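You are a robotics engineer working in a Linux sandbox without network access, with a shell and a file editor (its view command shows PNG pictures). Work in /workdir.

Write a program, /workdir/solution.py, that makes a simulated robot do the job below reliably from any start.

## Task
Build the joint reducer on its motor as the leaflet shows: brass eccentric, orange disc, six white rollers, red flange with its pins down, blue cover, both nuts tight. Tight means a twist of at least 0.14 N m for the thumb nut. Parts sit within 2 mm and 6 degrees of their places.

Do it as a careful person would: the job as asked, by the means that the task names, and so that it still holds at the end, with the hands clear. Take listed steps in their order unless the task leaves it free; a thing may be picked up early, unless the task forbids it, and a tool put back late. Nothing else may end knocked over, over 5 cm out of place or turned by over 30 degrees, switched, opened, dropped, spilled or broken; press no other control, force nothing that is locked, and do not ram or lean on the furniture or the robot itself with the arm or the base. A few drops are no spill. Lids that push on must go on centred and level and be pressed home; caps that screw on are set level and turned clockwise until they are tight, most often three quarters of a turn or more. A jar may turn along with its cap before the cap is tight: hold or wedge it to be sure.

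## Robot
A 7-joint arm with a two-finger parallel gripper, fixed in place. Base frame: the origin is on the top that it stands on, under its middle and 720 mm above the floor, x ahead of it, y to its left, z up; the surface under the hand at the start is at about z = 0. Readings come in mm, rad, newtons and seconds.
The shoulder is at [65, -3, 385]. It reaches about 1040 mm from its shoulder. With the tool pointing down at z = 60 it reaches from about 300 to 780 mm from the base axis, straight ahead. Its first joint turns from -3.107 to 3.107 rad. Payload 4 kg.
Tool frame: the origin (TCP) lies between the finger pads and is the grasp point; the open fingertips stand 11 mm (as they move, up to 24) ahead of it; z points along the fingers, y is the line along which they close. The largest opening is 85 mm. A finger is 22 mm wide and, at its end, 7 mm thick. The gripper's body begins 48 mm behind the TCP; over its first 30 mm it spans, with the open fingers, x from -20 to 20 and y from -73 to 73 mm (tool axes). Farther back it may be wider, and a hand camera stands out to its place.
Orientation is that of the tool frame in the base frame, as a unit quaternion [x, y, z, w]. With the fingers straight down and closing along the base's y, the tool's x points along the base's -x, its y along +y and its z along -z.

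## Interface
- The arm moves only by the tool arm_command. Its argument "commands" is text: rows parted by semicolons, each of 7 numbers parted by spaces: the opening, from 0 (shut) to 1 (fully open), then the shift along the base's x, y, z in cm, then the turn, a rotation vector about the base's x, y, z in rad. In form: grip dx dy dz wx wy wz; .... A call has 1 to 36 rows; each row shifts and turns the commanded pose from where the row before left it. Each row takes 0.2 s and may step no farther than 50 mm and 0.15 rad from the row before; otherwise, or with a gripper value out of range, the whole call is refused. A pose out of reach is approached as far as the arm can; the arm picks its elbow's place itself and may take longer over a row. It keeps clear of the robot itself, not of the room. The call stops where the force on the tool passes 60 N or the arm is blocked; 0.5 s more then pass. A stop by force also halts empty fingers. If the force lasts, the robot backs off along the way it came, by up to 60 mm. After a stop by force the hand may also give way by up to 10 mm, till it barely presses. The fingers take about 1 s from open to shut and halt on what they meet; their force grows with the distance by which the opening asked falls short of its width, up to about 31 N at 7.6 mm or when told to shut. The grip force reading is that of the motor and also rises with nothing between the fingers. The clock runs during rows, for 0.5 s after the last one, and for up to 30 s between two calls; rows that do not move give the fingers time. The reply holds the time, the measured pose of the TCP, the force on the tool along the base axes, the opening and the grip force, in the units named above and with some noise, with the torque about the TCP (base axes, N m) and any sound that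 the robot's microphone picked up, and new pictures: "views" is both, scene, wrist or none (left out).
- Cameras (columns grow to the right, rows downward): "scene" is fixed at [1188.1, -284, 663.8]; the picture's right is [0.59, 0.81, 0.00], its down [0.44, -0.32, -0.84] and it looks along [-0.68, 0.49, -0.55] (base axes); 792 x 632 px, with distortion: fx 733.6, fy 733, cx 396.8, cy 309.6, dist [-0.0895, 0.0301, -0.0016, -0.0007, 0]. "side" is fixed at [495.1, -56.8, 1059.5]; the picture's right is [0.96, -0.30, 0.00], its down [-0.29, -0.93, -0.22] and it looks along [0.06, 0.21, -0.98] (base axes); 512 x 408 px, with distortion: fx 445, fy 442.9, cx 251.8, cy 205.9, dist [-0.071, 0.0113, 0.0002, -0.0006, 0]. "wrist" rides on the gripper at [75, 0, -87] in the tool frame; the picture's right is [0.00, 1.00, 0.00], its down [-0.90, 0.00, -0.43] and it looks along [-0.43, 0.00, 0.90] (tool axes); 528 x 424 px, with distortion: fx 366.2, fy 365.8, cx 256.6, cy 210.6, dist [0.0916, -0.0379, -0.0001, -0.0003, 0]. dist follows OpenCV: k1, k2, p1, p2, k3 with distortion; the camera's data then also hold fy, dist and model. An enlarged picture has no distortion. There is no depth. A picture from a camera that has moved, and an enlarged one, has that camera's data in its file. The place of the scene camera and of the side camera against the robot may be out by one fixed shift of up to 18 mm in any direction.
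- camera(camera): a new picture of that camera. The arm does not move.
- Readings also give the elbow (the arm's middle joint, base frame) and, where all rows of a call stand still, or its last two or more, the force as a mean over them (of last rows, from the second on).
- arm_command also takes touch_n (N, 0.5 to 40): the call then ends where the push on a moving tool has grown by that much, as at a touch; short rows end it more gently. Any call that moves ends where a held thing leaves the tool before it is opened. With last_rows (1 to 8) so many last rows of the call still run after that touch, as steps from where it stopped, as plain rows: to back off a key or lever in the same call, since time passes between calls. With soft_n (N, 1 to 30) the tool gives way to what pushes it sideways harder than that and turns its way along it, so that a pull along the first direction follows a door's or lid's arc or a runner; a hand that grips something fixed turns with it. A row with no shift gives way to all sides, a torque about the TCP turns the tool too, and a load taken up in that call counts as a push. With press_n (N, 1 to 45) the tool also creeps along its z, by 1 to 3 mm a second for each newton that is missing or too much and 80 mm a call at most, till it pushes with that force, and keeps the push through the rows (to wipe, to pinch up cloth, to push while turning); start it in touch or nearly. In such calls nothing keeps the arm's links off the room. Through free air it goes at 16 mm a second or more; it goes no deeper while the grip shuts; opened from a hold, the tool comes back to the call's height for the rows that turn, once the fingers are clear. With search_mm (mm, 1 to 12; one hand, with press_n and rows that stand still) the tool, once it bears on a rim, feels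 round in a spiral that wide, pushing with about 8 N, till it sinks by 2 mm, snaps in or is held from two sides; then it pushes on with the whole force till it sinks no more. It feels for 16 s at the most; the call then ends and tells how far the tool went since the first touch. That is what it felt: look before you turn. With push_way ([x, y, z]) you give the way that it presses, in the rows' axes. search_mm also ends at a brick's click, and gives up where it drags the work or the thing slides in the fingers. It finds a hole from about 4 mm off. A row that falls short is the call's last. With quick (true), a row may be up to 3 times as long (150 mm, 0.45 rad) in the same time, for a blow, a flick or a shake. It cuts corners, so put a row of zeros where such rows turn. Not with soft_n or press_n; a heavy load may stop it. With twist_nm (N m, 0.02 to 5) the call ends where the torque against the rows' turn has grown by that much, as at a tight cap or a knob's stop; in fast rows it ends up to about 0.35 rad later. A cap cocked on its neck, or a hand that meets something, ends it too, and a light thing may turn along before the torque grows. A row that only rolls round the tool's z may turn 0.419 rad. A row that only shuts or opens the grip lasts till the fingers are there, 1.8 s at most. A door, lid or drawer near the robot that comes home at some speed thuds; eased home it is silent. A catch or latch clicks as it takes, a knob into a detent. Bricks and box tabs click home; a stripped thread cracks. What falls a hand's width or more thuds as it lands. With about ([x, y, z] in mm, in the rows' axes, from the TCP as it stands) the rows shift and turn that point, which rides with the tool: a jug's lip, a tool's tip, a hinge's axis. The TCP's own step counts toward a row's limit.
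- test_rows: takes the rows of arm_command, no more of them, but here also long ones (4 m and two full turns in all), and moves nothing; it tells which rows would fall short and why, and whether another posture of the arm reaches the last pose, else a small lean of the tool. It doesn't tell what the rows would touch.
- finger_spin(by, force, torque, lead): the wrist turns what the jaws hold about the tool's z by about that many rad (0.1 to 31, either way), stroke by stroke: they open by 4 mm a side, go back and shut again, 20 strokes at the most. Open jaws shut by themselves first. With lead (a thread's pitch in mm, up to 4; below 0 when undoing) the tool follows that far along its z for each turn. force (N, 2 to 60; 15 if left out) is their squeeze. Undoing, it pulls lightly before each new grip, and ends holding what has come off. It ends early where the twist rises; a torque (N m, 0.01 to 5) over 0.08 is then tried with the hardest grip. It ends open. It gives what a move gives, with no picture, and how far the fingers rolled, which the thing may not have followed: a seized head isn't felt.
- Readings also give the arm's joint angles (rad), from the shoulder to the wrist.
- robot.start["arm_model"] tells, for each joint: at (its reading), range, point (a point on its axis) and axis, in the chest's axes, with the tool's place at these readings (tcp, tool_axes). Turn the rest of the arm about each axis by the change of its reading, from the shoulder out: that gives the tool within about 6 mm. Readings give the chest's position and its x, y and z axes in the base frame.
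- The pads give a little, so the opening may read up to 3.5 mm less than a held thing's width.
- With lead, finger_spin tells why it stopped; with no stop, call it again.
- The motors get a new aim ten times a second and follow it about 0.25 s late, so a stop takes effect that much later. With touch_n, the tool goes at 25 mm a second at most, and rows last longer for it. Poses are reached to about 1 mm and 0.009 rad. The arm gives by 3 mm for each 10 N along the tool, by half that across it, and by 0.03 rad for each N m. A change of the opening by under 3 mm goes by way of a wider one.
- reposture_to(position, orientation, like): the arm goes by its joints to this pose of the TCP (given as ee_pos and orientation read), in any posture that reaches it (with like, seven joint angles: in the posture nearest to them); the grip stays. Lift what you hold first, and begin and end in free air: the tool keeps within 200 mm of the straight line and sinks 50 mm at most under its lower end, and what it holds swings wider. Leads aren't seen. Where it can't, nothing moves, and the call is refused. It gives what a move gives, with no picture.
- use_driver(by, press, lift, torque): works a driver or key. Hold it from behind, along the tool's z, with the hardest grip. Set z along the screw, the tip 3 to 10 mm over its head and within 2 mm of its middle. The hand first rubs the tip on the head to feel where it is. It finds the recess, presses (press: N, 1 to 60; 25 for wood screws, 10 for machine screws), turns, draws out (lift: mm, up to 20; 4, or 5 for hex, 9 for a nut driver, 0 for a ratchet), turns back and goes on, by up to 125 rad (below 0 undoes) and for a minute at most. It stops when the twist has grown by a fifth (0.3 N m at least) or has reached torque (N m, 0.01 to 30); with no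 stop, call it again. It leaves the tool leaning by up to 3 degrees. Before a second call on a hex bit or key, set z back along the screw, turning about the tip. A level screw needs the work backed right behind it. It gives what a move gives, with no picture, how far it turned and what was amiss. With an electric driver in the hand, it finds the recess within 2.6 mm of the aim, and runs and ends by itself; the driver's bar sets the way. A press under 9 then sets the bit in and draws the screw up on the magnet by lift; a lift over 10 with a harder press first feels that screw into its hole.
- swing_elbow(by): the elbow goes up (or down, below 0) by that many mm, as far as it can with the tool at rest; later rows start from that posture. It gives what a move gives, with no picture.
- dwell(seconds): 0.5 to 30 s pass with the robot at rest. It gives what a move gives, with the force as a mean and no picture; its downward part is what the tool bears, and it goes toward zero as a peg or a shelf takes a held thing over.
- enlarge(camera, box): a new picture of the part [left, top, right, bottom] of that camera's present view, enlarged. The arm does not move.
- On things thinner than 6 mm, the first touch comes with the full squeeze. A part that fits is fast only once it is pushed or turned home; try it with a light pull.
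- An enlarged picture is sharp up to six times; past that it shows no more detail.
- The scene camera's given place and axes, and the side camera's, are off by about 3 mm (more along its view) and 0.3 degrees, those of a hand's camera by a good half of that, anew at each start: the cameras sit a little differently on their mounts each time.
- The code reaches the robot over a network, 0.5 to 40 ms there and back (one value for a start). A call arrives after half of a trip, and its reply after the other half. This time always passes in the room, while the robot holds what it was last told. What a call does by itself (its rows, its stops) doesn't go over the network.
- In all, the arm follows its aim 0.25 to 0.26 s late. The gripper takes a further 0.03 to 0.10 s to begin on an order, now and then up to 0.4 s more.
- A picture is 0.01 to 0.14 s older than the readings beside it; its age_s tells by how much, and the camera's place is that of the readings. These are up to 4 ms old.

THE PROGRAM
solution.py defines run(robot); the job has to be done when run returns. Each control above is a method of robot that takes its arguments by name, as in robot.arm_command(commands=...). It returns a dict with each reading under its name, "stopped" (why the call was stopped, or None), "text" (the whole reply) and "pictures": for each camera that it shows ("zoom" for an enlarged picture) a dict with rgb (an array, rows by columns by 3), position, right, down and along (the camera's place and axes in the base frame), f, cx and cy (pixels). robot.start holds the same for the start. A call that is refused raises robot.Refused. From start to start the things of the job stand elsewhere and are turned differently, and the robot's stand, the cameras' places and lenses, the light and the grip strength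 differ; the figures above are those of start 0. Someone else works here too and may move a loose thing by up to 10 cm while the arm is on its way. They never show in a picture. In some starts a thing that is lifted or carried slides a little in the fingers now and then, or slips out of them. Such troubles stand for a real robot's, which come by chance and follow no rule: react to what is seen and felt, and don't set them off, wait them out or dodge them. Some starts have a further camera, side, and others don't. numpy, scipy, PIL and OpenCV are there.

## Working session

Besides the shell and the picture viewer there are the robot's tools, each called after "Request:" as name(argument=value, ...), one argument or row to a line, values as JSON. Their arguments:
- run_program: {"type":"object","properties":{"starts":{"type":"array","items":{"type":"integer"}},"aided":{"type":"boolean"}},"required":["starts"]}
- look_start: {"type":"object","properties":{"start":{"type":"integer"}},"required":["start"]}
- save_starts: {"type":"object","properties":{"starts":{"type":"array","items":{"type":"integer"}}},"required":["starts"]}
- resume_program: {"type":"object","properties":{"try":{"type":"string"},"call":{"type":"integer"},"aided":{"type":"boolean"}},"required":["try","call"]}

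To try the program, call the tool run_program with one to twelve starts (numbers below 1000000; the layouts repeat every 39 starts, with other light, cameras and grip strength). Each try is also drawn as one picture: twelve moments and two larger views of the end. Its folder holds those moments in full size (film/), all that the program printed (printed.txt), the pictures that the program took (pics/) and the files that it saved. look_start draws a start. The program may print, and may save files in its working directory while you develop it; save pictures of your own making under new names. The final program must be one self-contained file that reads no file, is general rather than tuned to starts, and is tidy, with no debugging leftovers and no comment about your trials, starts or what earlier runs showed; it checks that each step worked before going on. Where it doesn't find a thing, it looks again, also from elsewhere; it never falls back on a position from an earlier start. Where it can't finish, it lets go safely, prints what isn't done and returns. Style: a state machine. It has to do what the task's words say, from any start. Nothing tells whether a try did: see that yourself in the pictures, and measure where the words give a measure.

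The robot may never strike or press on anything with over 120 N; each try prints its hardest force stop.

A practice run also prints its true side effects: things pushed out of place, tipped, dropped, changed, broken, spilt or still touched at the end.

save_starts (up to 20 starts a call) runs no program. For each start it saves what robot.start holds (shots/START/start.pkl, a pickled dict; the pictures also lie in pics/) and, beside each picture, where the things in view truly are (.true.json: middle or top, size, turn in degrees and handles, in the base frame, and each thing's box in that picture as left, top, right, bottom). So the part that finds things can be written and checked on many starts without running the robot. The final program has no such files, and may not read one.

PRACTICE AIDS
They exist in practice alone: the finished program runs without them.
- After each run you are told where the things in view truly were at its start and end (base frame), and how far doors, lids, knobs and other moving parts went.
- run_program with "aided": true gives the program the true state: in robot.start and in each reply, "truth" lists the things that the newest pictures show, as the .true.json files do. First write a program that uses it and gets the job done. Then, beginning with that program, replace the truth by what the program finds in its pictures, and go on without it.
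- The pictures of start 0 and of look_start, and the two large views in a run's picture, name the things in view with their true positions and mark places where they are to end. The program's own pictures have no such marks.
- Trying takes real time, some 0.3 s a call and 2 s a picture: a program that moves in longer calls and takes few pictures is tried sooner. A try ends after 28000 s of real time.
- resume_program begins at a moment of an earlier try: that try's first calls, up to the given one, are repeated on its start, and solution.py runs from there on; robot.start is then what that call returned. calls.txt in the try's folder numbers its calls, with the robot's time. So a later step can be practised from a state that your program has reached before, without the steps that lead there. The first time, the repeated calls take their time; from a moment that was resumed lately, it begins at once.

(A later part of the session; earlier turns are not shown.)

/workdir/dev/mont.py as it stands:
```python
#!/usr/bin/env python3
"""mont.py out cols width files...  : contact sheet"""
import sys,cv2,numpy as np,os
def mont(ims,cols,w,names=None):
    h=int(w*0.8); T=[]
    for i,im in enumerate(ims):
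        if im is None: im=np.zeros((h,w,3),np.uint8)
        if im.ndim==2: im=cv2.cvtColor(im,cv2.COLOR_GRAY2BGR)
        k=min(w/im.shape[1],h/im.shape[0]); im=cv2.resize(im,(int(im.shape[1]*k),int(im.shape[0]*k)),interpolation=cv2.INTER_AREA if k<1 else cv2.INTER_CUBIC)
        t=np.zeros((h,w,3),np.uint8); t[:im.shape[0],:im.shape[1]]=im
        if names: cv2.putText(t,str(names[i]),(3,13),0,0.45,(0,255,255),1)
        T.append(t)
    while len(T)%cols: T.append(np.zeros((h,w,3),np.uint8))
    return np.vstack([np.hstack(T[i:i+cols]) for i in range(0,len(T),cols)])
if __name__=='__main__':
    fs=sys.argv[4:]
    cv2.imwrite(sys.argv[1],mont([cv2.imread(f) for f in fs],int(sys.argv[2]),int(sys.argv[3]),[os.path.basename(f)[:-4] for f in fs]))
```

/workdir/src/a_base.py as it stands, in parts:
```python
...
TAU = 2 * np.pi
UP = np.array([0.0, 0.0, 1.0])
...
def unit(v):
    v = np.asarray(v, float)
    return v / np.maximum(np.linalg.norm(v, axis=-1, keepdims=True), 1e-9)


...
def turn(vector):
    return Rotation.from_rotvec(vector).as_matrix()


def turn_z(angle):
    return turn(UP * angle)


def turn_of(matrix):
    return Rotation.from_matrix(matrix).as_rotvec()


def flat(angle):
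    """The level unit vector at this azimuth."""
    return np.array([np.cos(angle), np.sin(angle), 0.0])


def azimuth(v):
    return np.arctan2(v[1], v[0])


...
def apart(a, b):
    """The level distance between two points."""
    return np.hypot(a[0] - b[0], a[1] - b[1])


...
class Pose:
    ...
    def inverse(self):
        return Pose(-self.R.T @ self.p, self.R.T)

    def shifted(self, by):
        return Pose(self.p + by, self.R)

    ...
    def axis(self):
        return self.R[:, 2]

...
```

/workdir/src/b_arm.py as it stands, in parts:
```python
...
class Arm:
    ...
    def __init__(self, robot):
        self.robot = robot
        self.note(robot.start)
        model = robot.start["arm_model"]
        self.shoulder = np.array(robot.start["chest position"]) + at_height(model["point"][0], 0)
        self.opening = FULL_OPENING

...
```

View /workdir/my/a.png

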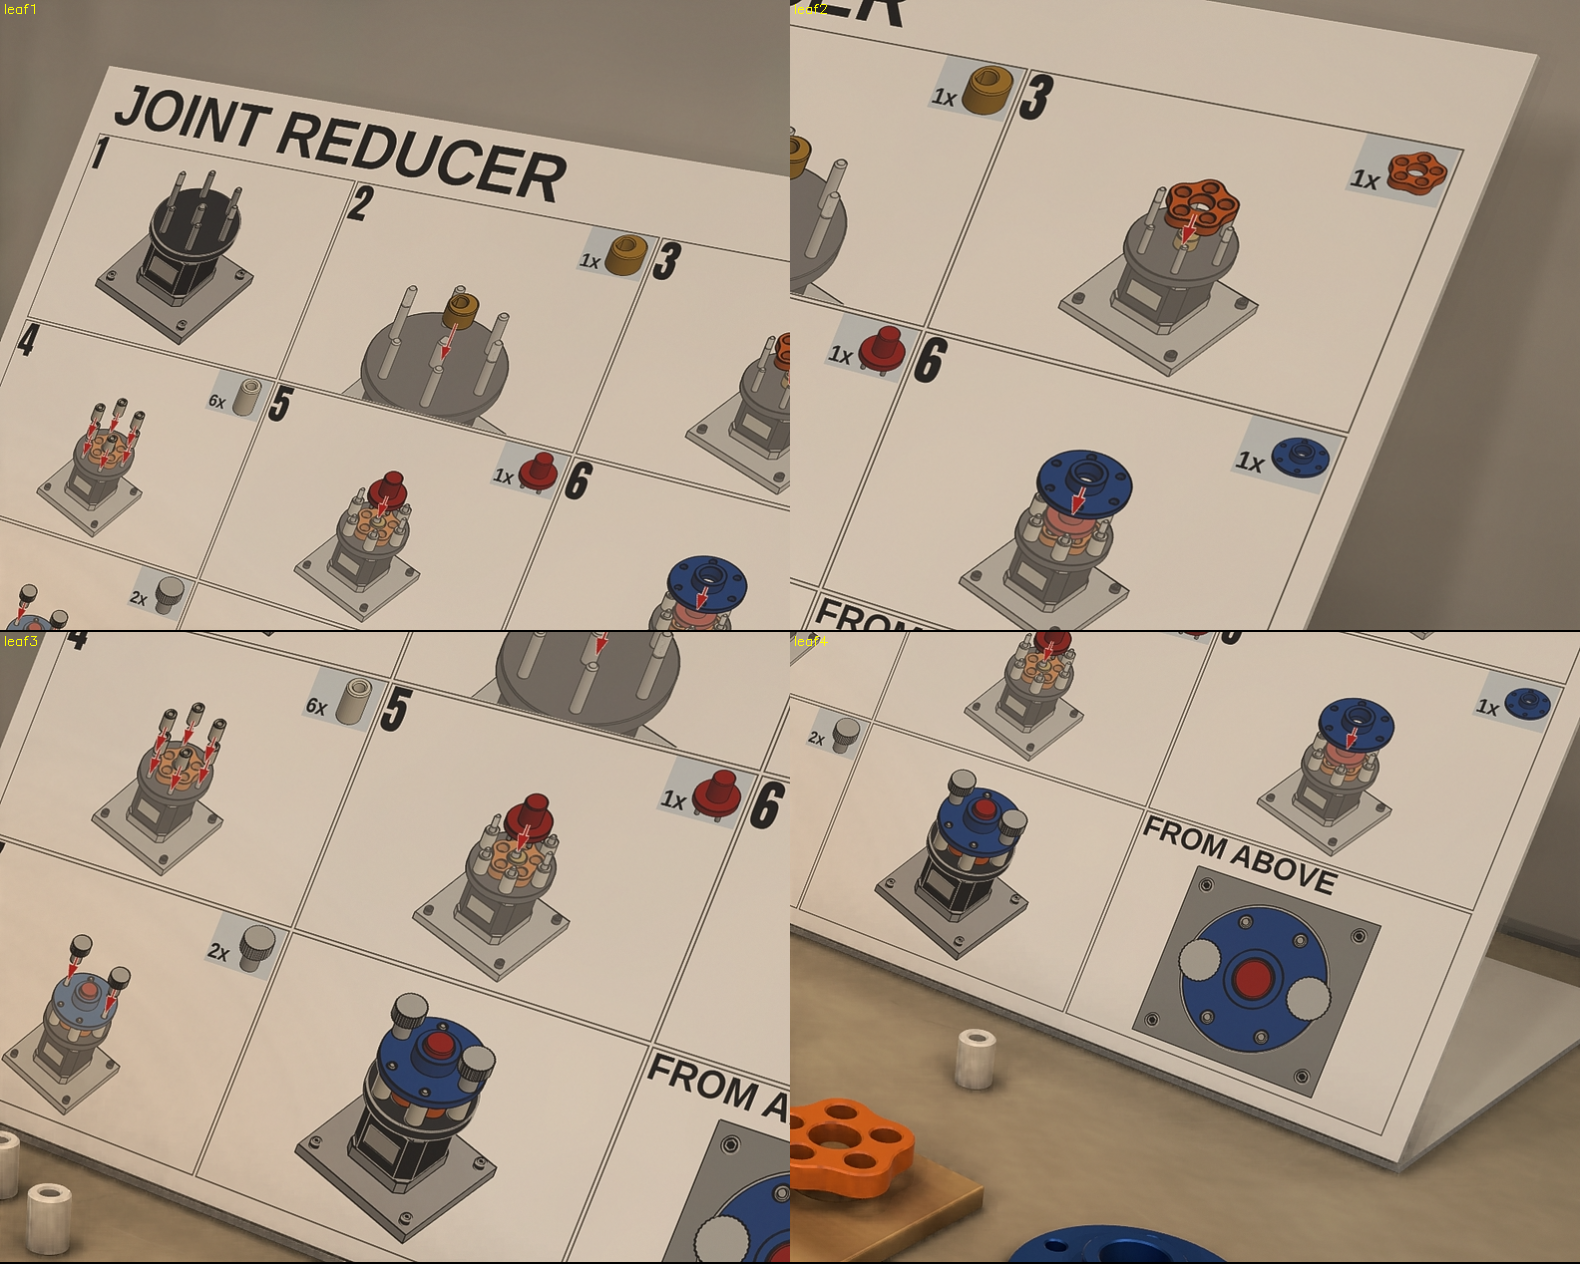

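View /workdir/my/b.png

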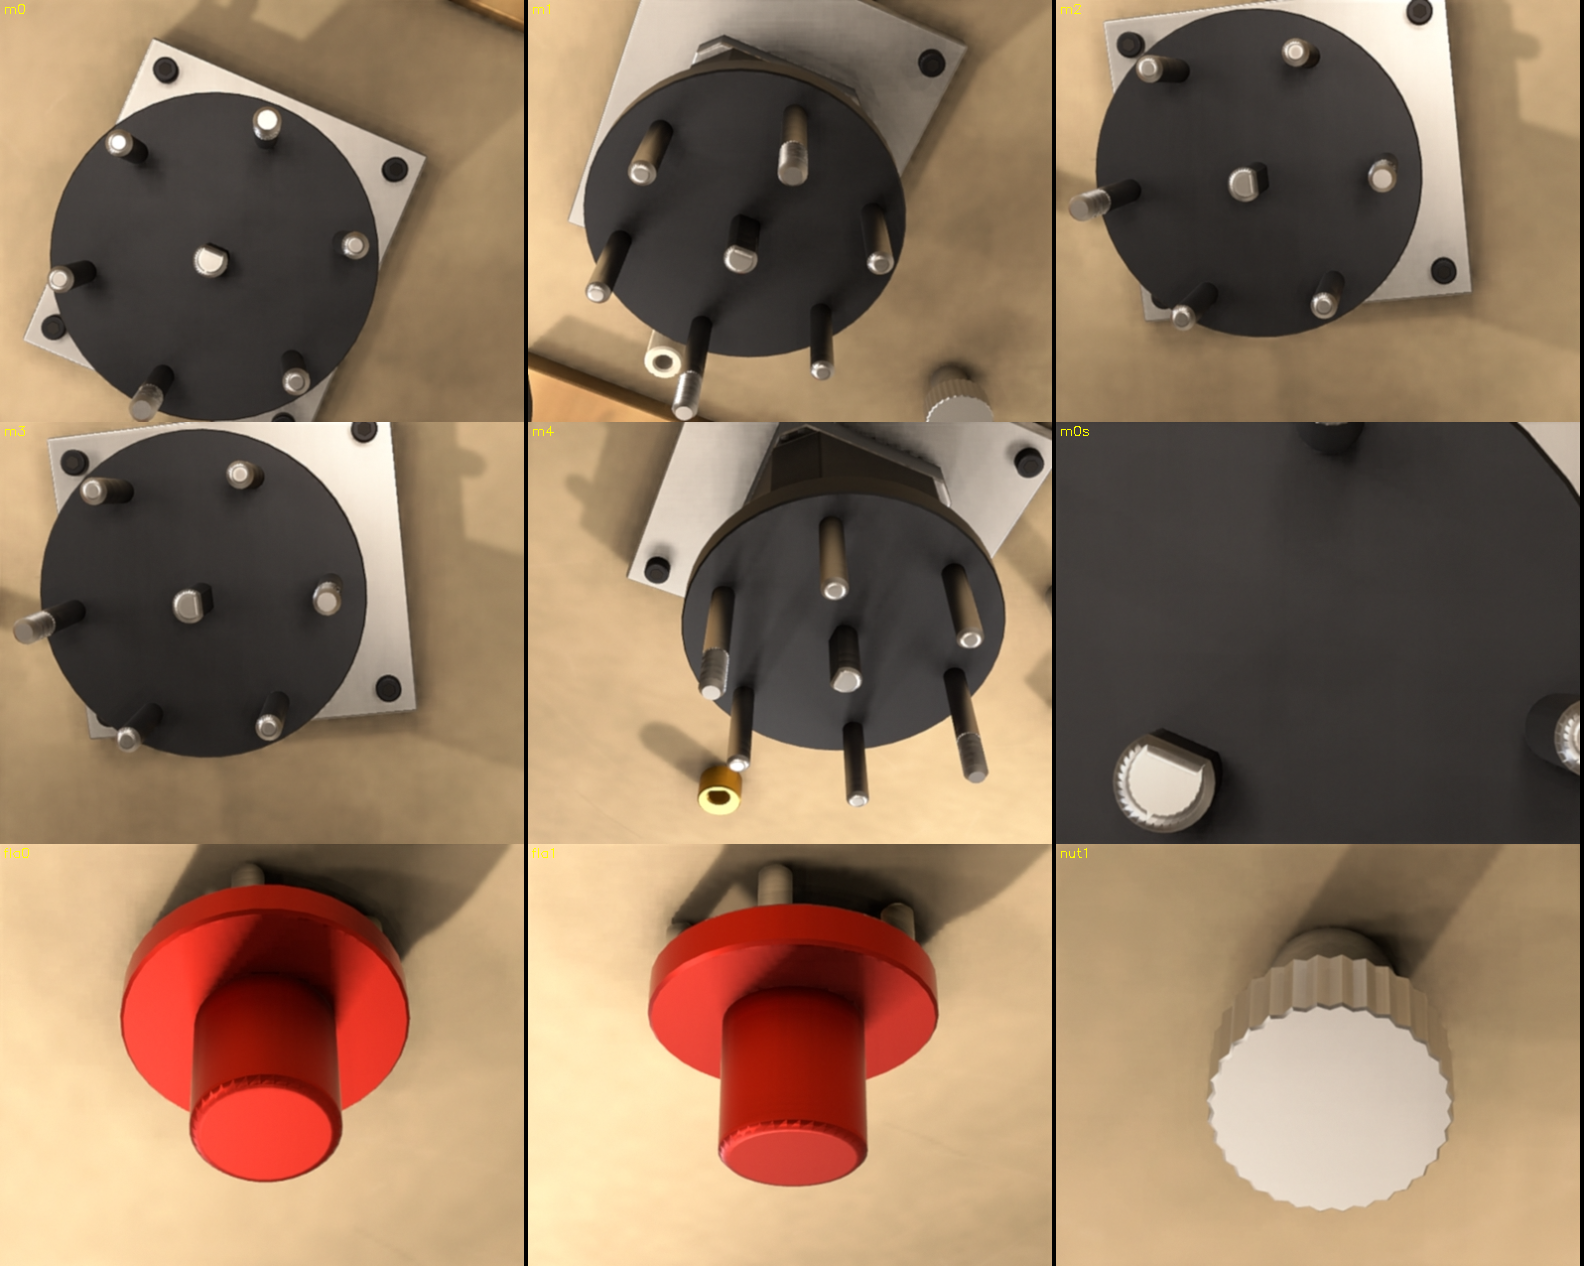

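```bash
cd /workdir && cat > src/c_shapes.py <<'EOF'


# ---------------------------------------------------------------- shapes

@dataclass(frozen=True)
class Drum:
    """An upright cylinder with chamfered rims."""
    radius: float
    low: float
    high: float
    chamfer: float = 0.0
    x: float = 0.0
    y: float = 0.0

    def distance(self, points):
        out = np.hypot(points[..., 0] - self.x, points[..., 1] - self.y) - self.radius
        over = np.maximum(points[..., 2] - self.high, self.low - points[..., 2])
        inside = np.maximum(np.maximum(out, over), (out + over + self.chamfer) * 0.7071)
        return np.where((out > 0) & (over > 0), np.maximum(np.hypot(out, over), inside), inside)

    def edges(self, eye):
        c = self.chamfer
        rims = {(self.radius, self.high - c), (self.radius - c, self.high), (self.radius, self.low + c),
                (self.radius - c, self.low)}
        found = [ring(radius, z, self.x, self.y) for radius, z in sorted(rims)]
        middle = np.array([self.x, self.y, 0.0])
        if apart(eye, middle) > 1.5 * self.radius:
            for side in (-1, 1):
                foot = middle + self.radius * flat(azimuth(eye - middle) + side * np.arccos(self.radius / apart(eye, middle)))
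                found.append(line(foot + UP * (self.low + c), foot + UP * (self.high - c)))
        return found


@dataclass(frozen=True)
class Block:
    """A box between two corners."""
    low: tuple
    high: tuple

    def distance(self, points):
        out = np.maximum(points - self.high, self.low - points)
        return np.linalg.norm(np.maximum(out, 0), axis=-1) + np.minimum(out.max(axis=-1), 0)

    def edges(self, eye):
        corners = [np.where(np.unravel_index(i, (2, 2, 2)), self.high, self.low) for i in range(8)]
        return [line(corners[i], corners[i | bit]) for i in range(8) for bit in (1, 2, 4) if not i & bit]


def ring(radius, z, x=0.0, y=0.0, start=0.0, end=TAU):
    """An edge is an array of samples: a point, then the step along the edge that the sample stands for."""
    count = int(np.clip(radius * (end - start) / 0.9, 8, 72))
    angles = start + (np.arange(count) + 0.5) * (end - start) / count
    cos, sin, step = np.cos(angles), np.sin(angles), radius * (end - start) / count
    return np.column_stack([x + radius * cos, y + radius * sin, 0 * cos + z, -step * sin, step * cos, 0 * cos])


def line(a, b):
    a, b = np.array(a, float), np.array(b, float)
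    count = int(np.clip(np.linalg.norm(b - a) / 0.9, 2, 24))
    points = a + np.outer((np.arange(count) + 0.5) / count, b - a)
    return np.hstack([points, np.tile((b - a) / count, (count, 1))])


@dataclass(frozen=True, eq=False)
class Shape:
    """Solids that hide and obstruct, and further edges such as those of holes."""
    name: str
    solids: tuple
    marks: tuple = ()
    outlined: int = None

    def distance(self, points):
        return np.min([solid.distance(points) for solid in self.solids], axis=0)

    def edges(self, eye):
        return np.vstack([*self.marks, *(edge for solid in self.solids[:self.outlined] for edge in solid.edges(eye))])


@dataclass(eq=False)
class Thing:
    shape: Shape
    pose: Pose
    score: float = 1.0

    def distance(self, points):
        return self.shape.distance(self.pose.inverse() @ points)
EOF
cat > src/d_vision.py <<'EOF'


# ---------------------------------------------------------------- fitting shapes to pictures

SIGHT_STEPS = np.concatenate([[0.4, 0.9], np.arange(1.6, 40, 2.4), np.arange(42, 120, 6.0)])


def nudged(pose, change):
    """The pose after a small shift and turn, both in the base frame."""
    return Pose(pose.p + change[:3], turn(change[3:6]) @ pose.R)


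class View:
    """A picture without distortion, with its camera."""

    def __init__(self, picture, mount_error=Pose(np.zeros(3)), blinds=()):
        self.f, self.middle = picture["f"], np.array([picture["cx"], picture["cy"]])
        self.rgb = np.ascontiguousarray(picture["rgb"])
        if "dist" in picture:
            lens = [np.array([[self.f, 0, picture["cx"]], [0, fy, picture["cy"]], [0, 0, 1]])
                    for fy in (picture["fy"], self.f)]
            maps = cv2.initUndistortRectifyMap(lens[0], np.array(picture["dist"]), None, lens[1],
                                               self.rgb.shape[1::-1], cv2.CV_32FC1)
            self.rgb = cv2.remap(self.rgb, *maps, cv2.INTER_CUBIC, borderMode=cv2.BORDER_REPLICATE)
        axes = np.column_stack([picture["right"], picture["down"], picture["along"]])
        self.stated = Pose(np.array(picture["position"], float), Rotation.from_matrix(axes).as_matrix())
        self.camera = self.stated @ mount_error
        self.blinds = list(blinds)
        self.size = np.array(self.rgb.shape[1::-1])
        self.tone = cv2.GaussianBlur(np.log(self.rgb.astype(np.float32) + 24), (0, 0), 0.7)
        self.fields = {}
        self.grain = max(0.0025, float(np.percentile(self.gradients(0.0)[2][::3, ::3], 35)))

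    def project(self, points, camera=None):
        local = (camera or self.camera).inverse() @ points
        return self.middle + self.f * local[..., :2] / np.maximum(local[..., 2:], 1.0)

    def rays(self, pixels):
        offsets = (np.asarray(pixels, float) - self.middle) / self.f
        return np.concatenate([offsets, np.ones_like(offsets[..., :1])], axis=-1) @ self.camera.R.T

    def on_level(self, pixels, z):
        rays = self.rays(pixels)
        return self.camera.p + rays * (z - self.camera.p[2]) / np.minimum(rays[..., 2:], -1e-3)

    def scale(self, point):
        """Pixels per mm at this point."""
        return self.f / max((point - self.camera.p) @ self.camera.axis, 1.0)

    def shows(self, points, border=3):
        pixels = self.project(points)
        return np.all((pixels >= border) & (pixels < self.size - border), axis=-1)

    def hidden(self, points, things):
        """Which of these points lie behind one of the things."""
        sight = points[:, None] + unit(self.camera.p - points)[:, None] * SIGHT_STEPS[:, None]
        behind = np.zeros(len(points), bool)
        for thing in things:
            behind |= thing.distance(sight).min(axis=1) < -0.04
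        return behind

    def gradients(self, blur):
        """The colour gradient's doubled-angle parts and its strength."""
        tone = cv2.GaussianBlur(self.tone, (0, 0), blur) if blur else self.tone
        dx, dy = cv2.Sobel(tone, cv2.CV_32F, 1, 0, scale=0.125), cv2.Sobel(tone, cv2.CV_32F, 0, 1, scale=0.125)
        a, b = (dx * dx - dy * dy).mean(axis=2), 2 * (dx * dy).mean(axis=2)
        return a, b, np.sqrt((dx * dx + dy * dy).mean(axis=2))

    def edge_field(self, spread):
        """For each pixel the direction of the edges near it, as a doubled angle, of length 1 on a clear edge."""
        spread = round(spread * 2) / 2
        if spread not in self.fields:
            a, b, strength = self.gradients(0.0)
            power = strength ** 2
            field_ = np.dstack([a, b]) / (power + (4 * self.grain) ** 2 + 0.25 * cv2.dilate(power, np.ones((5, 5))))[..., None]
            self.fields[spread] = 1.25 * cv2.GaussianBlur(field_, (0, 0), spread) * np.hypot(1, spread / 1.5) if spread else 1.25 * field_
        return self.fields[spread]

    def outline(self, thing, others=()):
        """The thing's edge samples that this view should show: points in its own frame, pixels, normals, weights."""
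        edges = thing.shape.edges(thing.pose.inverse() @ self.camera.p)
        edges = edges[self.shows(thing.pose @ edges[:, :3])]
        edges = edges[~self.hidden(thing.pose @ edges[:, :3], [thing, *others, *self.blinds])]
        pixels = self.project(thing.pose @ edges[:, :3])
        along = self.project(thing.pose @ (edges[:, :3] + 0.01 * edges[:, 3:])) - pixels
        weights = np.linalg.norm(along, axis=1) / (0.01 * self.scale(thing.pose.p))
        return edges[:, :3], pixels, unit(along)[:, ::-1] * (1, -1), np.minimum(weights, 2.0)

    def agreement(self, pixels, normals, spread=0.0):
        """How well the picture's edges run as the samples say, from -1 to 1; pixels may have a leading axis."""
        found = sample(self.edge_field(spread), pixels)
        return found[..., 0] * (normals[:, 0] ** 2 - normals[:, 1] ** 2) + found[..., 1] * 2 * normals[:, 0] * normals[:, 1]

    def nearest_edges(self, pixels, normals, reach):
        """For each sample, how far along its normal the most likely edge lies, and how sure that is."""
        steps = np.arange(-np.ceil(reach) - 1.5, np.ceil(reach) + 1.6, 0.5)
        across = pixels[:, None] + steps[:, None] * normals[:, None]
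        sideways = (normals[:, ::-1] * (1, -1))[:, None]
        profile = sum(sample(self.tone, across + k * sideways, cv2.BORDER_REPLICATE) for k in (-1.3, 0, 1.3)) / 3
        slope = np.sqrt(((profile[:, 2:] - profile[:, :-2]) ** 2).mean(axis=2))
        before, here, after = slope[:, :-2], slope[:, 1:-1], slope[:, 2:]
        merit = np.where((here >= before) & (here > after), np.sqrt(here) * np.exp(-(steps[2:-2] / reach) ** 2), 0)
        best = np.arange(len(pixels)), merit.argmax(axis=1)
        bend = np.minimum(before[best] - 2 * here[best] + after[best], -1e-9)
        offsets = steps[2:-2][best[1]] + np.clip(0.25 * (before[best] - after[best]) / bend, -0.25, 0.25)
        return offsets, (merit[best] > 0) * here[best] ** 2 / (here[best] ** 2 + (5 * self.grain) ** 2)


def sample(image, pixels, border=cv2.BORDER_CONSTANT):
    grid = np.asarray(pixels, np.float32).reshape(-1, pixels.shape[-2], 2)
    found = cv2.remap(image, grid, None, cv2.INTER_LINEAR, borderMode=border)
    return found.reshape(pixels.shape[:-1] + image.shape[2:])


def solve(misses, slack, start, tolerance):
    """Robust least squares for a change that is expected to stay within slack; misses gives errors and weights."""
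    change, slack = np.array(start, float), np.asarray(slack, float)
    free = np.flatnonzero(slack)
    errors, weights = misses(change)
    slopes = np.column_stack([(misses(change + 1e-3 * slack * (np.arange(len(slack)) == i))[0] - errors) / 1e-3
                              for i in free])
    step = np.zeros(len(free))
    for _ in range(6):
        pull = 0.25 * weights / (tolerance ** 2 + (errors + slopes @ step) ** 2)
        step = -np.linalg.solve(slopes.T @ (pull[:, None] * slopes) + np.eye(len(free)),
                                slopes.T @ (pull * errors) + change[free] / slack[free])
    change[free] += step * slack[free]
    return change


def refine(thing, views, slack, others=(), reaches=(2.0, 1.2, 0.8, 0.5, 0.4), mount_slack=np.zeros(6)):
    """Fits the thing's pose to the edges in the views; with mount_slack, the camera's mounting error too."""
    change = np.zeros(12)

    def camera(view, change_):
        return view.camera @ Pose(change_[6:9], turn(change_[9:]))

    cameras = [view.camera for view in views]
    for reach in reaches:
        matches = []
        for view, original in zip(views, cameras):
            view.camera = camera(view, change)
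            points, pixels, normals, weights = view.outline(Thing(thing.shape, nudged(thing.pose, change)), others)
            view.camera = original
            if len(points) > 5:
                scale = view.scale(thing.pose.p)
                offsets, sure = view.nearest_edges(pixels, normals, max(1.5, reach * scale))
                matches.append((view, points, pixels + offsets[:, None] * normals, normals / scale, weights * sure))
        if not matches:
            return Thing(thing.shape, thing.pose, 0.0)

        def misses(change_):
            pose = nudged(thing.pose, change_)
            return (np.concatenate([((v.project(pose @ points, camera(v, change_)) - found) * normals).sum(axis=1)
                                    for v, points, found, normals, _ in matches]),
                    np.concatenate([match[4] for match in matches]))

        change = solve(misses, np.concatenate([slack, mount_slack]), change, 0.3 * reach)
    for view in views:
        view.camera = camera(view, change)
    return rated(Thing(thing.shape, nudged(thing.pose, change)), views, others)


def rated(thing, views, others=()):
    """The thing with the share of its outline that the views bear out as its score."""
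    total, length = 0.0, 8.0
    for view in views:
        _, pixels, normals, weights = view.outline(thing, others)
        if len(pixels):
            near = pixels + np.array([-0.7, 0, 0.7])[:, None, None] * normals
            total += view.agreement(near, normals).max(axis=0) @ weights
            length += weights.sum()
    return Thing(thing.shape, thing.pose, total / length)


def slide(thing, view, reach, step, others=()):
    """The thing at the level shift, up to reach, where its outline fits the view best."""
    _, pixels, normals, weights = view.outline(thing, others)
    if len(pixels) < 10:
        return Thing(thing.shape, thing.pose, 0.0)
    ticks = np.arange(-np.ceil(reach / step), np.ceil(reach / step) + 1) * step
    shifts = np.array([(x, y, 0.0) for x in ticks for y in ticks if np.hypot(x, y) <= reach + step])
    points = thing.pose @ _
    anchor = points.mean(axis=0)
    moves = view.project(anchor + shifts) - view.project(anchor)
    scores = view.agreement(pixels + moves[:, None], normals, 0.5 * step * view.scale(anchor)) @ weights / (weights.sum() + 8)
    return Thing(thing.shape, thing.pose.shifted(shifts[scores.argmax()]), scores.max())
EOF
cat > dev/lib.py <<'EOF'
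import sys,json,glob,os,pickle,time
sys.path.insert(0,'/workdir/dev')
exec(''.join(open(f).read() for f in sorted(glob.glob('/workdir/src/*.py'))),globals())
from mont import mont
np.set_printoptions(precision=2,suppress=True,linewidth=200)
def pic(path):
    path=path[:-4] if path.endswith('.png') else path[:-5] if path.endswith('.json') else path
    d=json.load(open(path+'.json')); d['rgb']=cv2.imread(path+'.png')[:,:,::-1].copy(); return d
def draw(view,things,k=2,others=(),crop=None,col=(0,255,0)):
    im=cv2.resize(view.rgb[:,:,::-1],None,fx=k,fy=k,interpolation=cv2.INTER_CUBIC); allp=[]
    for t in things:
        _,px,n,w=view.outline(t,others); allp+=list(px)
        for p in px: cv2.circle(im,tuple(int(x) for x in np.round(((p+.5)*k-.5)*16)),12,col,-1,cv2.LINE_AA,4)
    if crop and allp:
        allp=np.array(allp)*k; c=(allp.min(0)+allp.max(0))/2; h=(allp.max(0)-allp.min(0)).max()/2*crop
        im=im[int(max(0,c[1]-h)):int(c[1]+h),int(max(0,c[0]-h*1.25)):int(c[0]+h*1.25)]
    return im
def sheet(ims,cols,w,names=None,out='my/a.png'): cv2.imwrite('/workdir/'+out,mont(ims,cols,w,names))
EOF
cat > dev/t_dim_motor.py <<'EOF'
from lib import *
D0=dict(zt=75.,rp=41.,pc=32.,rpin=3.,hp=29.,hs=40.,cp=1.,cs=0.5,rs=4.,hsh=20.,csh=1.,b=52.5,hb=8.,bo=43.,rb=4.2,hbo=4.,tp=8.)
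def motor(d):
    s=[Drum(d['rp'],d['zt']-d['tp'],d['zt'])]
    for k in range(6):
        x,y,_=d['pc']*flat(k*TAU/6); st=k%3==0
        s.append(Drum(d['rpin'],d['zt']-2,d['zt']+(d['hs'] if st else d['hp']),d['cs'] if st else d['cp'],x,y))
    s.append(Drum(d['rs'],d['zt']-2,d['zt']+d['hsh'],d['csh']))
    s.append(Block((-d['b'],-d['b'],0),(d['b'],d['b'],d['hb'])))
    for x in(-1,1):
        for y in(-1,1): s.append(Drum(d['rb'],d['hb']-1,d['hb']+d['hbo'],0,x*d['bo'],y*d['bo']))
    s.append(Block((-28,-28,8),(28,28,70)))
    return Shape('motor',tuple(s),outlined=len(s)-1)
if __name__=='__main__':
    vs=[View(pic(f'runs/004_start1/m{k}')) for k in range(5)]
    sh=motor(D0)
    t=max((slide(Thing(sh,Pose(np.array([510,215,0.]),turn_z(a))),vs[0],12,1.) for a in np.radians(np.arange(-10,10,2))),key=lambda t:t.score)
    print(t.pose.p,np.degrees(t.pose.yaw),t.score)
    t0=time.time()
    t=refine(t,vs,[5,5,5,0,0,.1],reaches=(4,3,2,2,1.2,.8,.5),mount_slack=[2,2,2,.005,.005,.005]); print(t.pose.p,np.degrees(t.pose.yaw),t.score,time.time()-t0)
    e=vs[0].stated.inverse()@vs[0].camera; print(e.p,turn_of(e.R)*1e3)
    sheet([draw(v,[t]) for v in vs[:2]+vs[3:]],2,800)
EOF
python3 dev/t_dim_motor.py
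```

```text
[519. 208.   0.] 4.0 0.13556002812130621
[519.48 206.46  -2.65] 3.7005505237784058 0.17347813939542925 1.7255430221557617
[-2.44  0.77  3.28] [ 9.81 10.29 -0.62]
```

View /workdir/my/a.png

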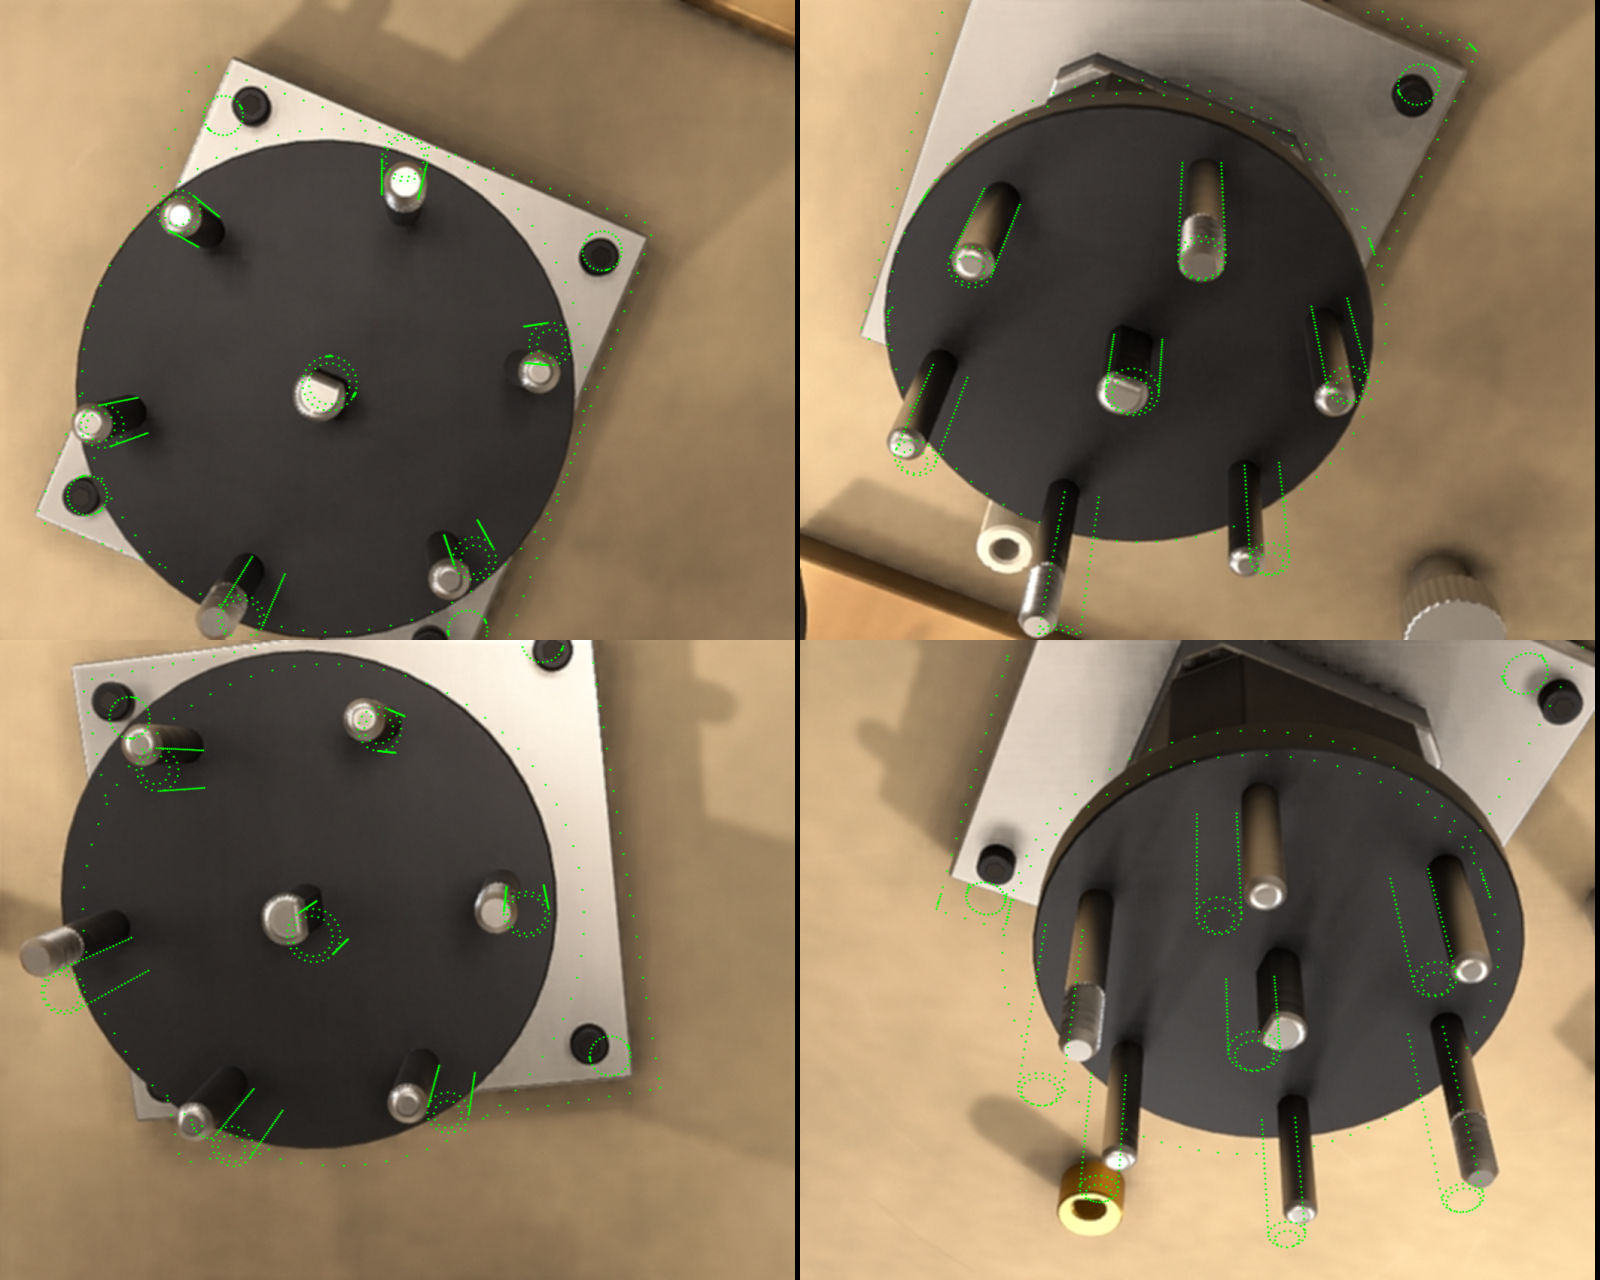

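```bash
cd /workdir && cat > dev/t_ba.py <<'EOF'
from lib import *
vs={k:View(pic(f'runs/004_start1/m{k}')) for k in (0,1,3,4)}
off={0:(0,0),1:(800,0),3:(0,640),4:(800,640)}
obs={0:[(405,182),(538,371),(449,578),(219,615),(91,423),(179,215),(319,395),(251,104),(600,256),(81,496),(233,58),(647,238),(36,515)],
1:[(1201,259),(1334,398),(1243,561),(1037,625),(906,444),(972,263),(1122,393),(1413,95),(1467,71),(861,334)],
3:[(495,911),(407,1102),(193,1120),(39,957),(140,744),(363,718),(287,919),(113,701),(589,1043),(552,651),(73,666),(631,1074),(136,1118)],
4:[(1077,1049),(1481,1177),(1266,894),(1472,970),(1300,1213),(1118,1158),(1285,1032),(995,864),(1560,701),(952,875)]}
def pts(x):
    X,Y,a,pc,hp,hs,hsh,bo,hbo,b,hb=x[:11]
    P=[pc*flat(k*TAU/6)+UP*(hs if k%3==0 else hp) for k in range(6)]+[UP*hsh]
    P+=[(i*bo,j*bo,hbo) for i in(-1,1) for j in(-1,1)]+[(i*b,j*b,hb) for i in(-1,1) for j in(-1,1)]
    return Pose(np.array([X,Y,0]),turn_z(a))@np.array(P)
def res(x):
    r=[]
    for k,v in vs.items():
        px=v.project(pts(x),v.stated@Pose(x[11:14],turn(x[14:17])))
        for o in obs[k]:
            o=(np.array(o)-off[k]+.5)/(800/528)-.5; d=px-o; r+=list(d[np.linalg.norm(d,axis=1).argmin()])
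    return np.concatenate([r,x[11:14]/2,x[14:17]/.004])
x=np.array([515,212,0,32,104,115,95,42,12,50,8,0,0,0,0,0,0.])
s=optimize.least_squares(res,x,x_scale=[1,1,.02]+[1]*11+[.003]*3,loss='soft_l1'); print(s.x[:14],s.x[14:]*1e3,s.x[2]); print(np.abs(s.fun).max(),s.fun.std())
EOF
python3 dev/t_ba.py
```

```text
[524.14 206.54  -0.    32.29  98.09 107.91  89.42  43.9    5.47  51.42   3.38  -0.27   0.6    1.22] [-6.99  0.78  3.05] -0.0019413244635005406
22.012564783762997 4.863564601859395
```

```bash
cd /workdir && cat >> dev/t_ba.py <<'EOF'
i=0
for k in vs:
    n=len(obs[k])*2; print(k,vs[k].f,vs[k].middle,vs[k].size,vs[k].stated.p,s.fun[i:i+n].reshape(-1,2).T); i+=n
EOF
python3 dev/t_ba.py; cat runs/004_start1/calls.txt | cut -c1-150 | head -40
```

```text
[524.14 206.54  -0.    32.29  98.09 107.91  89.42  43.9    5.47  51.42   3.38  -0.27   0.6    1.22] [-6.99  0.78  3.05] -0.0019413244635005406
22.012564783762997 4.863564601859395
0 827.5 [261.9 226. ] [528 425] [510.1 213.4 278.8] [[ -0.89   0.21   0.32  -1.85  -0.32  -0.05  -0.56 -10.45   4.94  -2.94  -9.76   2.68  -1.39]
 [ -0.57  -0.66  -0.73   2.96   0.39   0.72  -0.86   2.55   7.62 -10.46   4.1    7.87 -11.85]]
1 806.4 [274.8 209.4] [528 425] [431.4 183.3 255.7] [[  0.32   0.9    3.4    1.36   0.35   0.42   0.54   5.42   0.81  -2.84]
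 [  3.27  -0.29   0.41  -1.11   0.64  -0.15  -0.16   0.75   2.33 -14.34]]
3 924.2 [283.9 217.5] [528 425] [483.7 184.  298.8] [[  0.18   0.79   0.82  -0.86   0.04  -0.4   -0.4    6.57  -2.54  -5.69   8.41  -5.04  13.12]
 [ -0.83  -0.64   0.59   0.44  -0.04  -0.22  -0.96 -12.82   5.57 -13.8  -10.62   4.06   3.67]]
4 851.5 [270.9 212.6] [528 425] [462.2 324.5 244.5] [[  0.43  -0.68  -1.58  -1.51   0.41   0.8   -2.37   2.43  -1.68   3.55]
 [  0.25  -1.17   0.52  -1.22  -0.16   0.99   0.29   0.52 -22.01  -0.23]]
1 0.8 s arm_command
2 3.1 s arm_command
3 3.8 s arm_command
4 3.9 s camera
5 3.9 s enlarge
6 4.0 s enlarge
7 5.3 s arm_command
8 6.2 s arm_command
9 6.2 s camera
10 6.3 s enlarge
11 6.3 s enlarge
12 9.1 s arm_command
13 9.8 s arm_command
14 9.9 s camera
15 9.9 s enlarge
16 10.0 s enlarge
17 10.7 s arm_command
18 11.5 s arm_command
19 11.5 s camera
20 11.6 s enlarge
21 11.6 s enlarge
22 16.0 s arm_command
23 16.9 s arm_command
24 16.9 s camera
25 17.0 s enlarge
26 17.0 s enlarge
27 19.9 s arm_command
28 20.6 s arm_command
29 22.1 s arm_command
30 23.0 s arm_command
31 23.1 s enlarge
32 24.0 s arm_command
33 25.6 s arm_command
34 26.5 s arm_command
35 26.6 s enlarge
36 27.5 s arm_command
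37 29.1 s arm_command
38 30.1 s arm_command
39 30.2 s enlarge
40 31.1 s arm_command
```

```bash
cd /workdir && sed -i 's/    P+=\[(i\*bo,j\*bo,hbo) for i in(-1,1) for j in(-1,1)\]+\[(i\*b,j\*b,hb) for i in(-1,1) for j in(-1,1)\]/    P+=list(np.array([(i*bo,j*bo,hbo) for i in(-1,1) for j in(-1,1)]+[(i*b,j*b,hb) for i in(-1,1) for j in(-1,1)])@turn_z(x[17]).T+[x[18],x[19],0])/; s/8,0,0,0,0,0,0\.\])/8,0,0,0,0,0,0.,0,0,0])/; s/\[.003\]\*3,/[.003]*3+[.02,1,1],/' dev/t_ba.py && python3 dev/t_ba.py
```

```text
[524.21 206.46  -0.    32.29  97.84 107.77  89.13  43.01  10.79  50.87   8.27  -1.79   1.02   1.25] [  -4.38    8.52    2.21   37.69 -907.04  736.09] -0.00423978448028532
20.65078685121196 4.8708256459119434
0 827.5 [261.9 226. ] [528 425] [510.1 213.4 278.8] [[  0.06   0.16   0.01  -1.92  -0.39   0.49  -0.7  -15.96   2.59  -0.23 -16.97   1.4    0.02]
 [ -0.05   0.07  -0.34   3.13   0.27   0.77  -0.5    4.96   1.56  -4.47   5.28   0.15  -4.15]]
1 806.4 [274.8 209.4] [528 425] [431.4 183.3 255.7] [[ 1.61  0.85  2.69  0.69  0.01  1.18  0.34  3.6   0.41 -0.53]
 [ 3.24 -0.18  0.44 -0.95  0.17 -0.75 -0.35  0.18 -0.53 -3.41]]
3 924.2 [283.9 217.5] [528 425] [483.7 184.  298.8] [[  0.08  -0.13  -0.32  -1.6    0.01  -0.21  -1.08   1.44  -0.37 -12.89   1.32  -0.69  16.57]
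 [ -0.45  -0.49   0.44  -0.12  -0.42   0.04  -0.94  -2.84   4.45 -12.99  -0.98   3.01  13.47]]
4 851.5 [270.9 212.6] [528 425] [462.2 324.5 244.5] [[  1.21  -1.18  -0.38  -1.3   -0.56   0.28  -2.58   2.98  -6.89   3.05]
 [  0.14  -0.75   0.42  -0.95  -0.03   0.91   0.29  11.59 -20.65  11.41]]
```

```bash
cd /workdir && sed -i 's/(i\*bo,j\*bo,hbo)/(i*bo,j*x[20],hbo)/; s/(i\*b,j\*b,hb)/(i*b,j*x[21],hb)/; s/0\.,0,0,0\])/0.,0,0,0,43,50])/; s/+\[.02,1,1\],/+[.02,1,1,1,1],/; s/print(s.x\[:14\],s.x\[14:\]\*1e3/print(s.x[:14],s.x[17:],s.x[14:18]*1e3/' dev/t_ba.py && python3 dev/t_ba.py
```

```text
[524.18 206.62  -0.    32.14  97.89 107.76  89.2   44.94  11.55  52.98   9.25  -0.45   1.33   2.19] [-0.   -0.05  0.08 40.04 48.04] [-3.02  1.59 -1.6  -1.43] -0.0012808910498097376
3.1810232063837987 0.8067329843082138
0 827.5 [261.9 226. ] [528 425] [510.1 213.4 278.8] [[-0.28  0.21 -0.16 -2.51 -0.36  0.54 -0.57  0.41 -0.5   0.96  0.24 -0.05 -0.19]
 [-0.28  0.08 -0.2   2.87 -0.05  0.59 -0.58  1.17  0.71  0.02  0.05  0.1  -0.5 ]]
1 806.4 [274.8 209.4] [528 425] [431.4 183.3 255.7] [[ 0.57  0.7   2.77  0.47  0.07  0.77  0.4   0.33 -1.25  0.35]
 [ 3.18  0.11  0.83 -1.01 -0.04 -0.84 -0.27 -0.35 -0.08  0.4 ]]
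3 924.2 [283.9 217.5] [528 425] [483.7 184.  298.8] [[-0.2  -0.02  0.03 -1.2   0.48 -0.13 -0.59 -0.29  0.24  0.41 -0.41 -0.02  0.85]
 [-0.38 -0.34  0.38 -0.26 -0.22  0.19 -0.82 -0.4   0.12 -1.03 -0.16  0.52  0.23]]
4 851.5 [270.9 212.6] [528 425] [462.2 324.5 244.5] [[ 0.85 -0.6  -0.73 -1.    0.24  0.8  -2.03  0.23  0.3  -1.32]
 [-0.28 -0.29  0.15 -0.91  0.28  0.79  0.28  0.25  0.32 -0.15]]
```

```bash
cd /workdir && cat > dev/dimfit.py <<'EOF'
from lib import *
def dimfit(make,d0,free,groups,pslack,mslack=(2,2,2,.004,.004,.004),reaches=(2,1.5,1,.7,.5,.4,.4,.3,.3)):
    """groups: list of (pose,[views]); returns dims, poses"""
    nd=len(free); slack=np.concatenate([[3.]*nd]+[np.concatenate([pslack,mslack])]*len(groups)); ch=np.zeros(len(slack))
    dims=lambda c:{**d0,**{k:d0[k]+c[i] for i,k in enumerate(free)}}
    cams=[[v.camera for v in vs] for _,vs in groups]
    for reach in reaches:
        M=[]; sh=make(dims(ch))
        for g,(pose,vs) in enumerate(groups):
            c=ch[nd+12*g:][:12]; th=Thing(sh,nudged(pose,c))
            for v,cam in zip(vs,cams[g]):
                v.camera=cam@Pose(c[6:9],turn(c[9:])); eye=th.pose.inverse()@v.camera.p
                E=sh.edges(eye); pts,px,n,w=v.outline(th)
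                idx=np.array([np.abs(E[:,:3]-p).sum(1).argmin() for p in pts]); sc=v.scale(th.pose.p+UP*0)
                o,s=v.nearest_edges(px,n,max(1.5,reach*sc)); M.append((g,v,cam,eye,idx,len(E),px+o[:,None]*n,n/sc,w*s,E))
        def misses(c_):
            sh=make(dims(c_)); r=[]
            for g,v,cam,eye,idx,ne,found,n,w,E0 in M:
                c=c_[nd+12*g:][:12]; E=sh.edges(eye) if np.any(c_[:nd]!=ch[:nd]) else E0
                if len(E)!=ne: E=E0
                r.append(((v.project(nudged(groups[g][0],c)@E[idx,:3],cam@Pose(c[6:9],turn(c[9:])))-found)*n).sum(1))
            return np.concatenate(r),np.concatenate([m[8] for m in M])
        ch=solve(misses,slack,ch,.3*reach)
    sh=make(dims(ch)); T=[]
    for g,(pose,vs) in enumerate(groups):
        c=ch[nd+12*g:][:12]
        for v,cam in zip(vs,cams[g]): v.camera=cam@Pose(c[6:9],turn(c[9:]))
        T.append(rated(Thing(sh,nudged(pose,c)),vs))
    print({k:round(float(v),2) for k,v in dims(ch).items()})
    return dims(ch),T
EOF
cat > dev/t_dim_motor.py <<'EOF'
from dimfit import *
D0=dict(zt=68.,rp=41.,pc=32.,rpin=3.,hp=30.,hs=40.,cp=1.2,cs=0.6,rs=4.,hsh=21.,csh=1.,bx=53,by=48,hb=8.,box=45.,boy=40,rb=4.2,hbo=4.,tp=8.)
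def motor(d):
    s=[Drum(d['rp'],d['zt']-d['tp'],d['zt'])]
    for k in range(6):
        x,y,_=d['pc']*flat(k*TAU/6); st=k%3==0
        s.append(Drum(d['rpin'],d['zt']-2,d['zt']+(d['hs'] if st else d['hp']),d['cs'] if st else d['cp'],x,y))
    s.append(Drum(d['rs'],d['zt']-2,d['zt']+d['hsh'],d['csh']))
    s.append(Block((-d['bx'],-d['by'],0),(d['bx'],d['by'],d['hb'])))
    for x in(-1,1):
        for y in(-1,1): s.append(Drum(d['rb'],d['hb']-1,d['hb']+d['hbo'],0,x*d['box'],y*d['boy']))
    s.append(Block((-28,-28,8),(28,28,62)))
    return Shape('motor',tuple(s),outlined=len(s)-1)
if __name__=='__main__':
    vs=[View(pic(f'runs/004_start1/m{k}')) for k in range(5)]
    sh=motor(D0)
    t=max((slide(Thing(sh,Pose(np.array([515,212,0.]),turn_z(a))),vs[0],15,1.) for a in np.radians(np.arange(-10,10,2))),key=lambda t:t.score)
    print(t.pose.p,np.degrees(t.pose.yaw),t.score)
    t=refine(t,vs,[5,5,0,0,0,.1],reaches=(4,3,2,2,1.2,.8,.5),mount_slack=[2,2,2,.005,.005,.005]); print(t.pose.p,np.degrees(t.pose.yaw),t.score)
    d,(t,)=dimfit(motor,D0,[k for k in D0],[(t.pose,vs)],[5,5,0,0,0,.1]); print(t.pose.p,np.degrees(t.pose.yaw),t.score)
    e=vs[0].stated.inverse()@vs[0].camera; print(e.p,turn_of(e.R)*1e3)
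    sheet([draw(v,[t]) for v in vs[:2]+vs[3:]],2,800)
EOF
time python3 dev/t_dim_motor.py
```

```text
[524. 205.   0.] 0.0 0.31065584132432517
[524.1  206.65   0.  ] -0.02259000852814779 0.6626972373039041
{'zt': 71.25, 'rp': 40.82, 'pc': 32.25, 'rpin': 2.88, 'hp': 27.39, 'hs': 36.62, 'cp': 1.42, 'cs': 0.93, 'rs': 3.79, 'hsh': 17.53, 'csh': -0.09, 'bx': 53.0, 'by': 48.35, 'hb': 9.92, 'box': 44.86, 'boy': 40.0, 'rb': 4.06, 'hbo': 2.53, 'tp': 7.2}
[524.14 206.68   0.  ] -0.2695964251565169 0.7728901531162617
[-0.13  1.02  3.64] [-2.31 -1.66  1.6 ]
real	0m10.336s
user	0m11.789s
sys	0m0.511s
```

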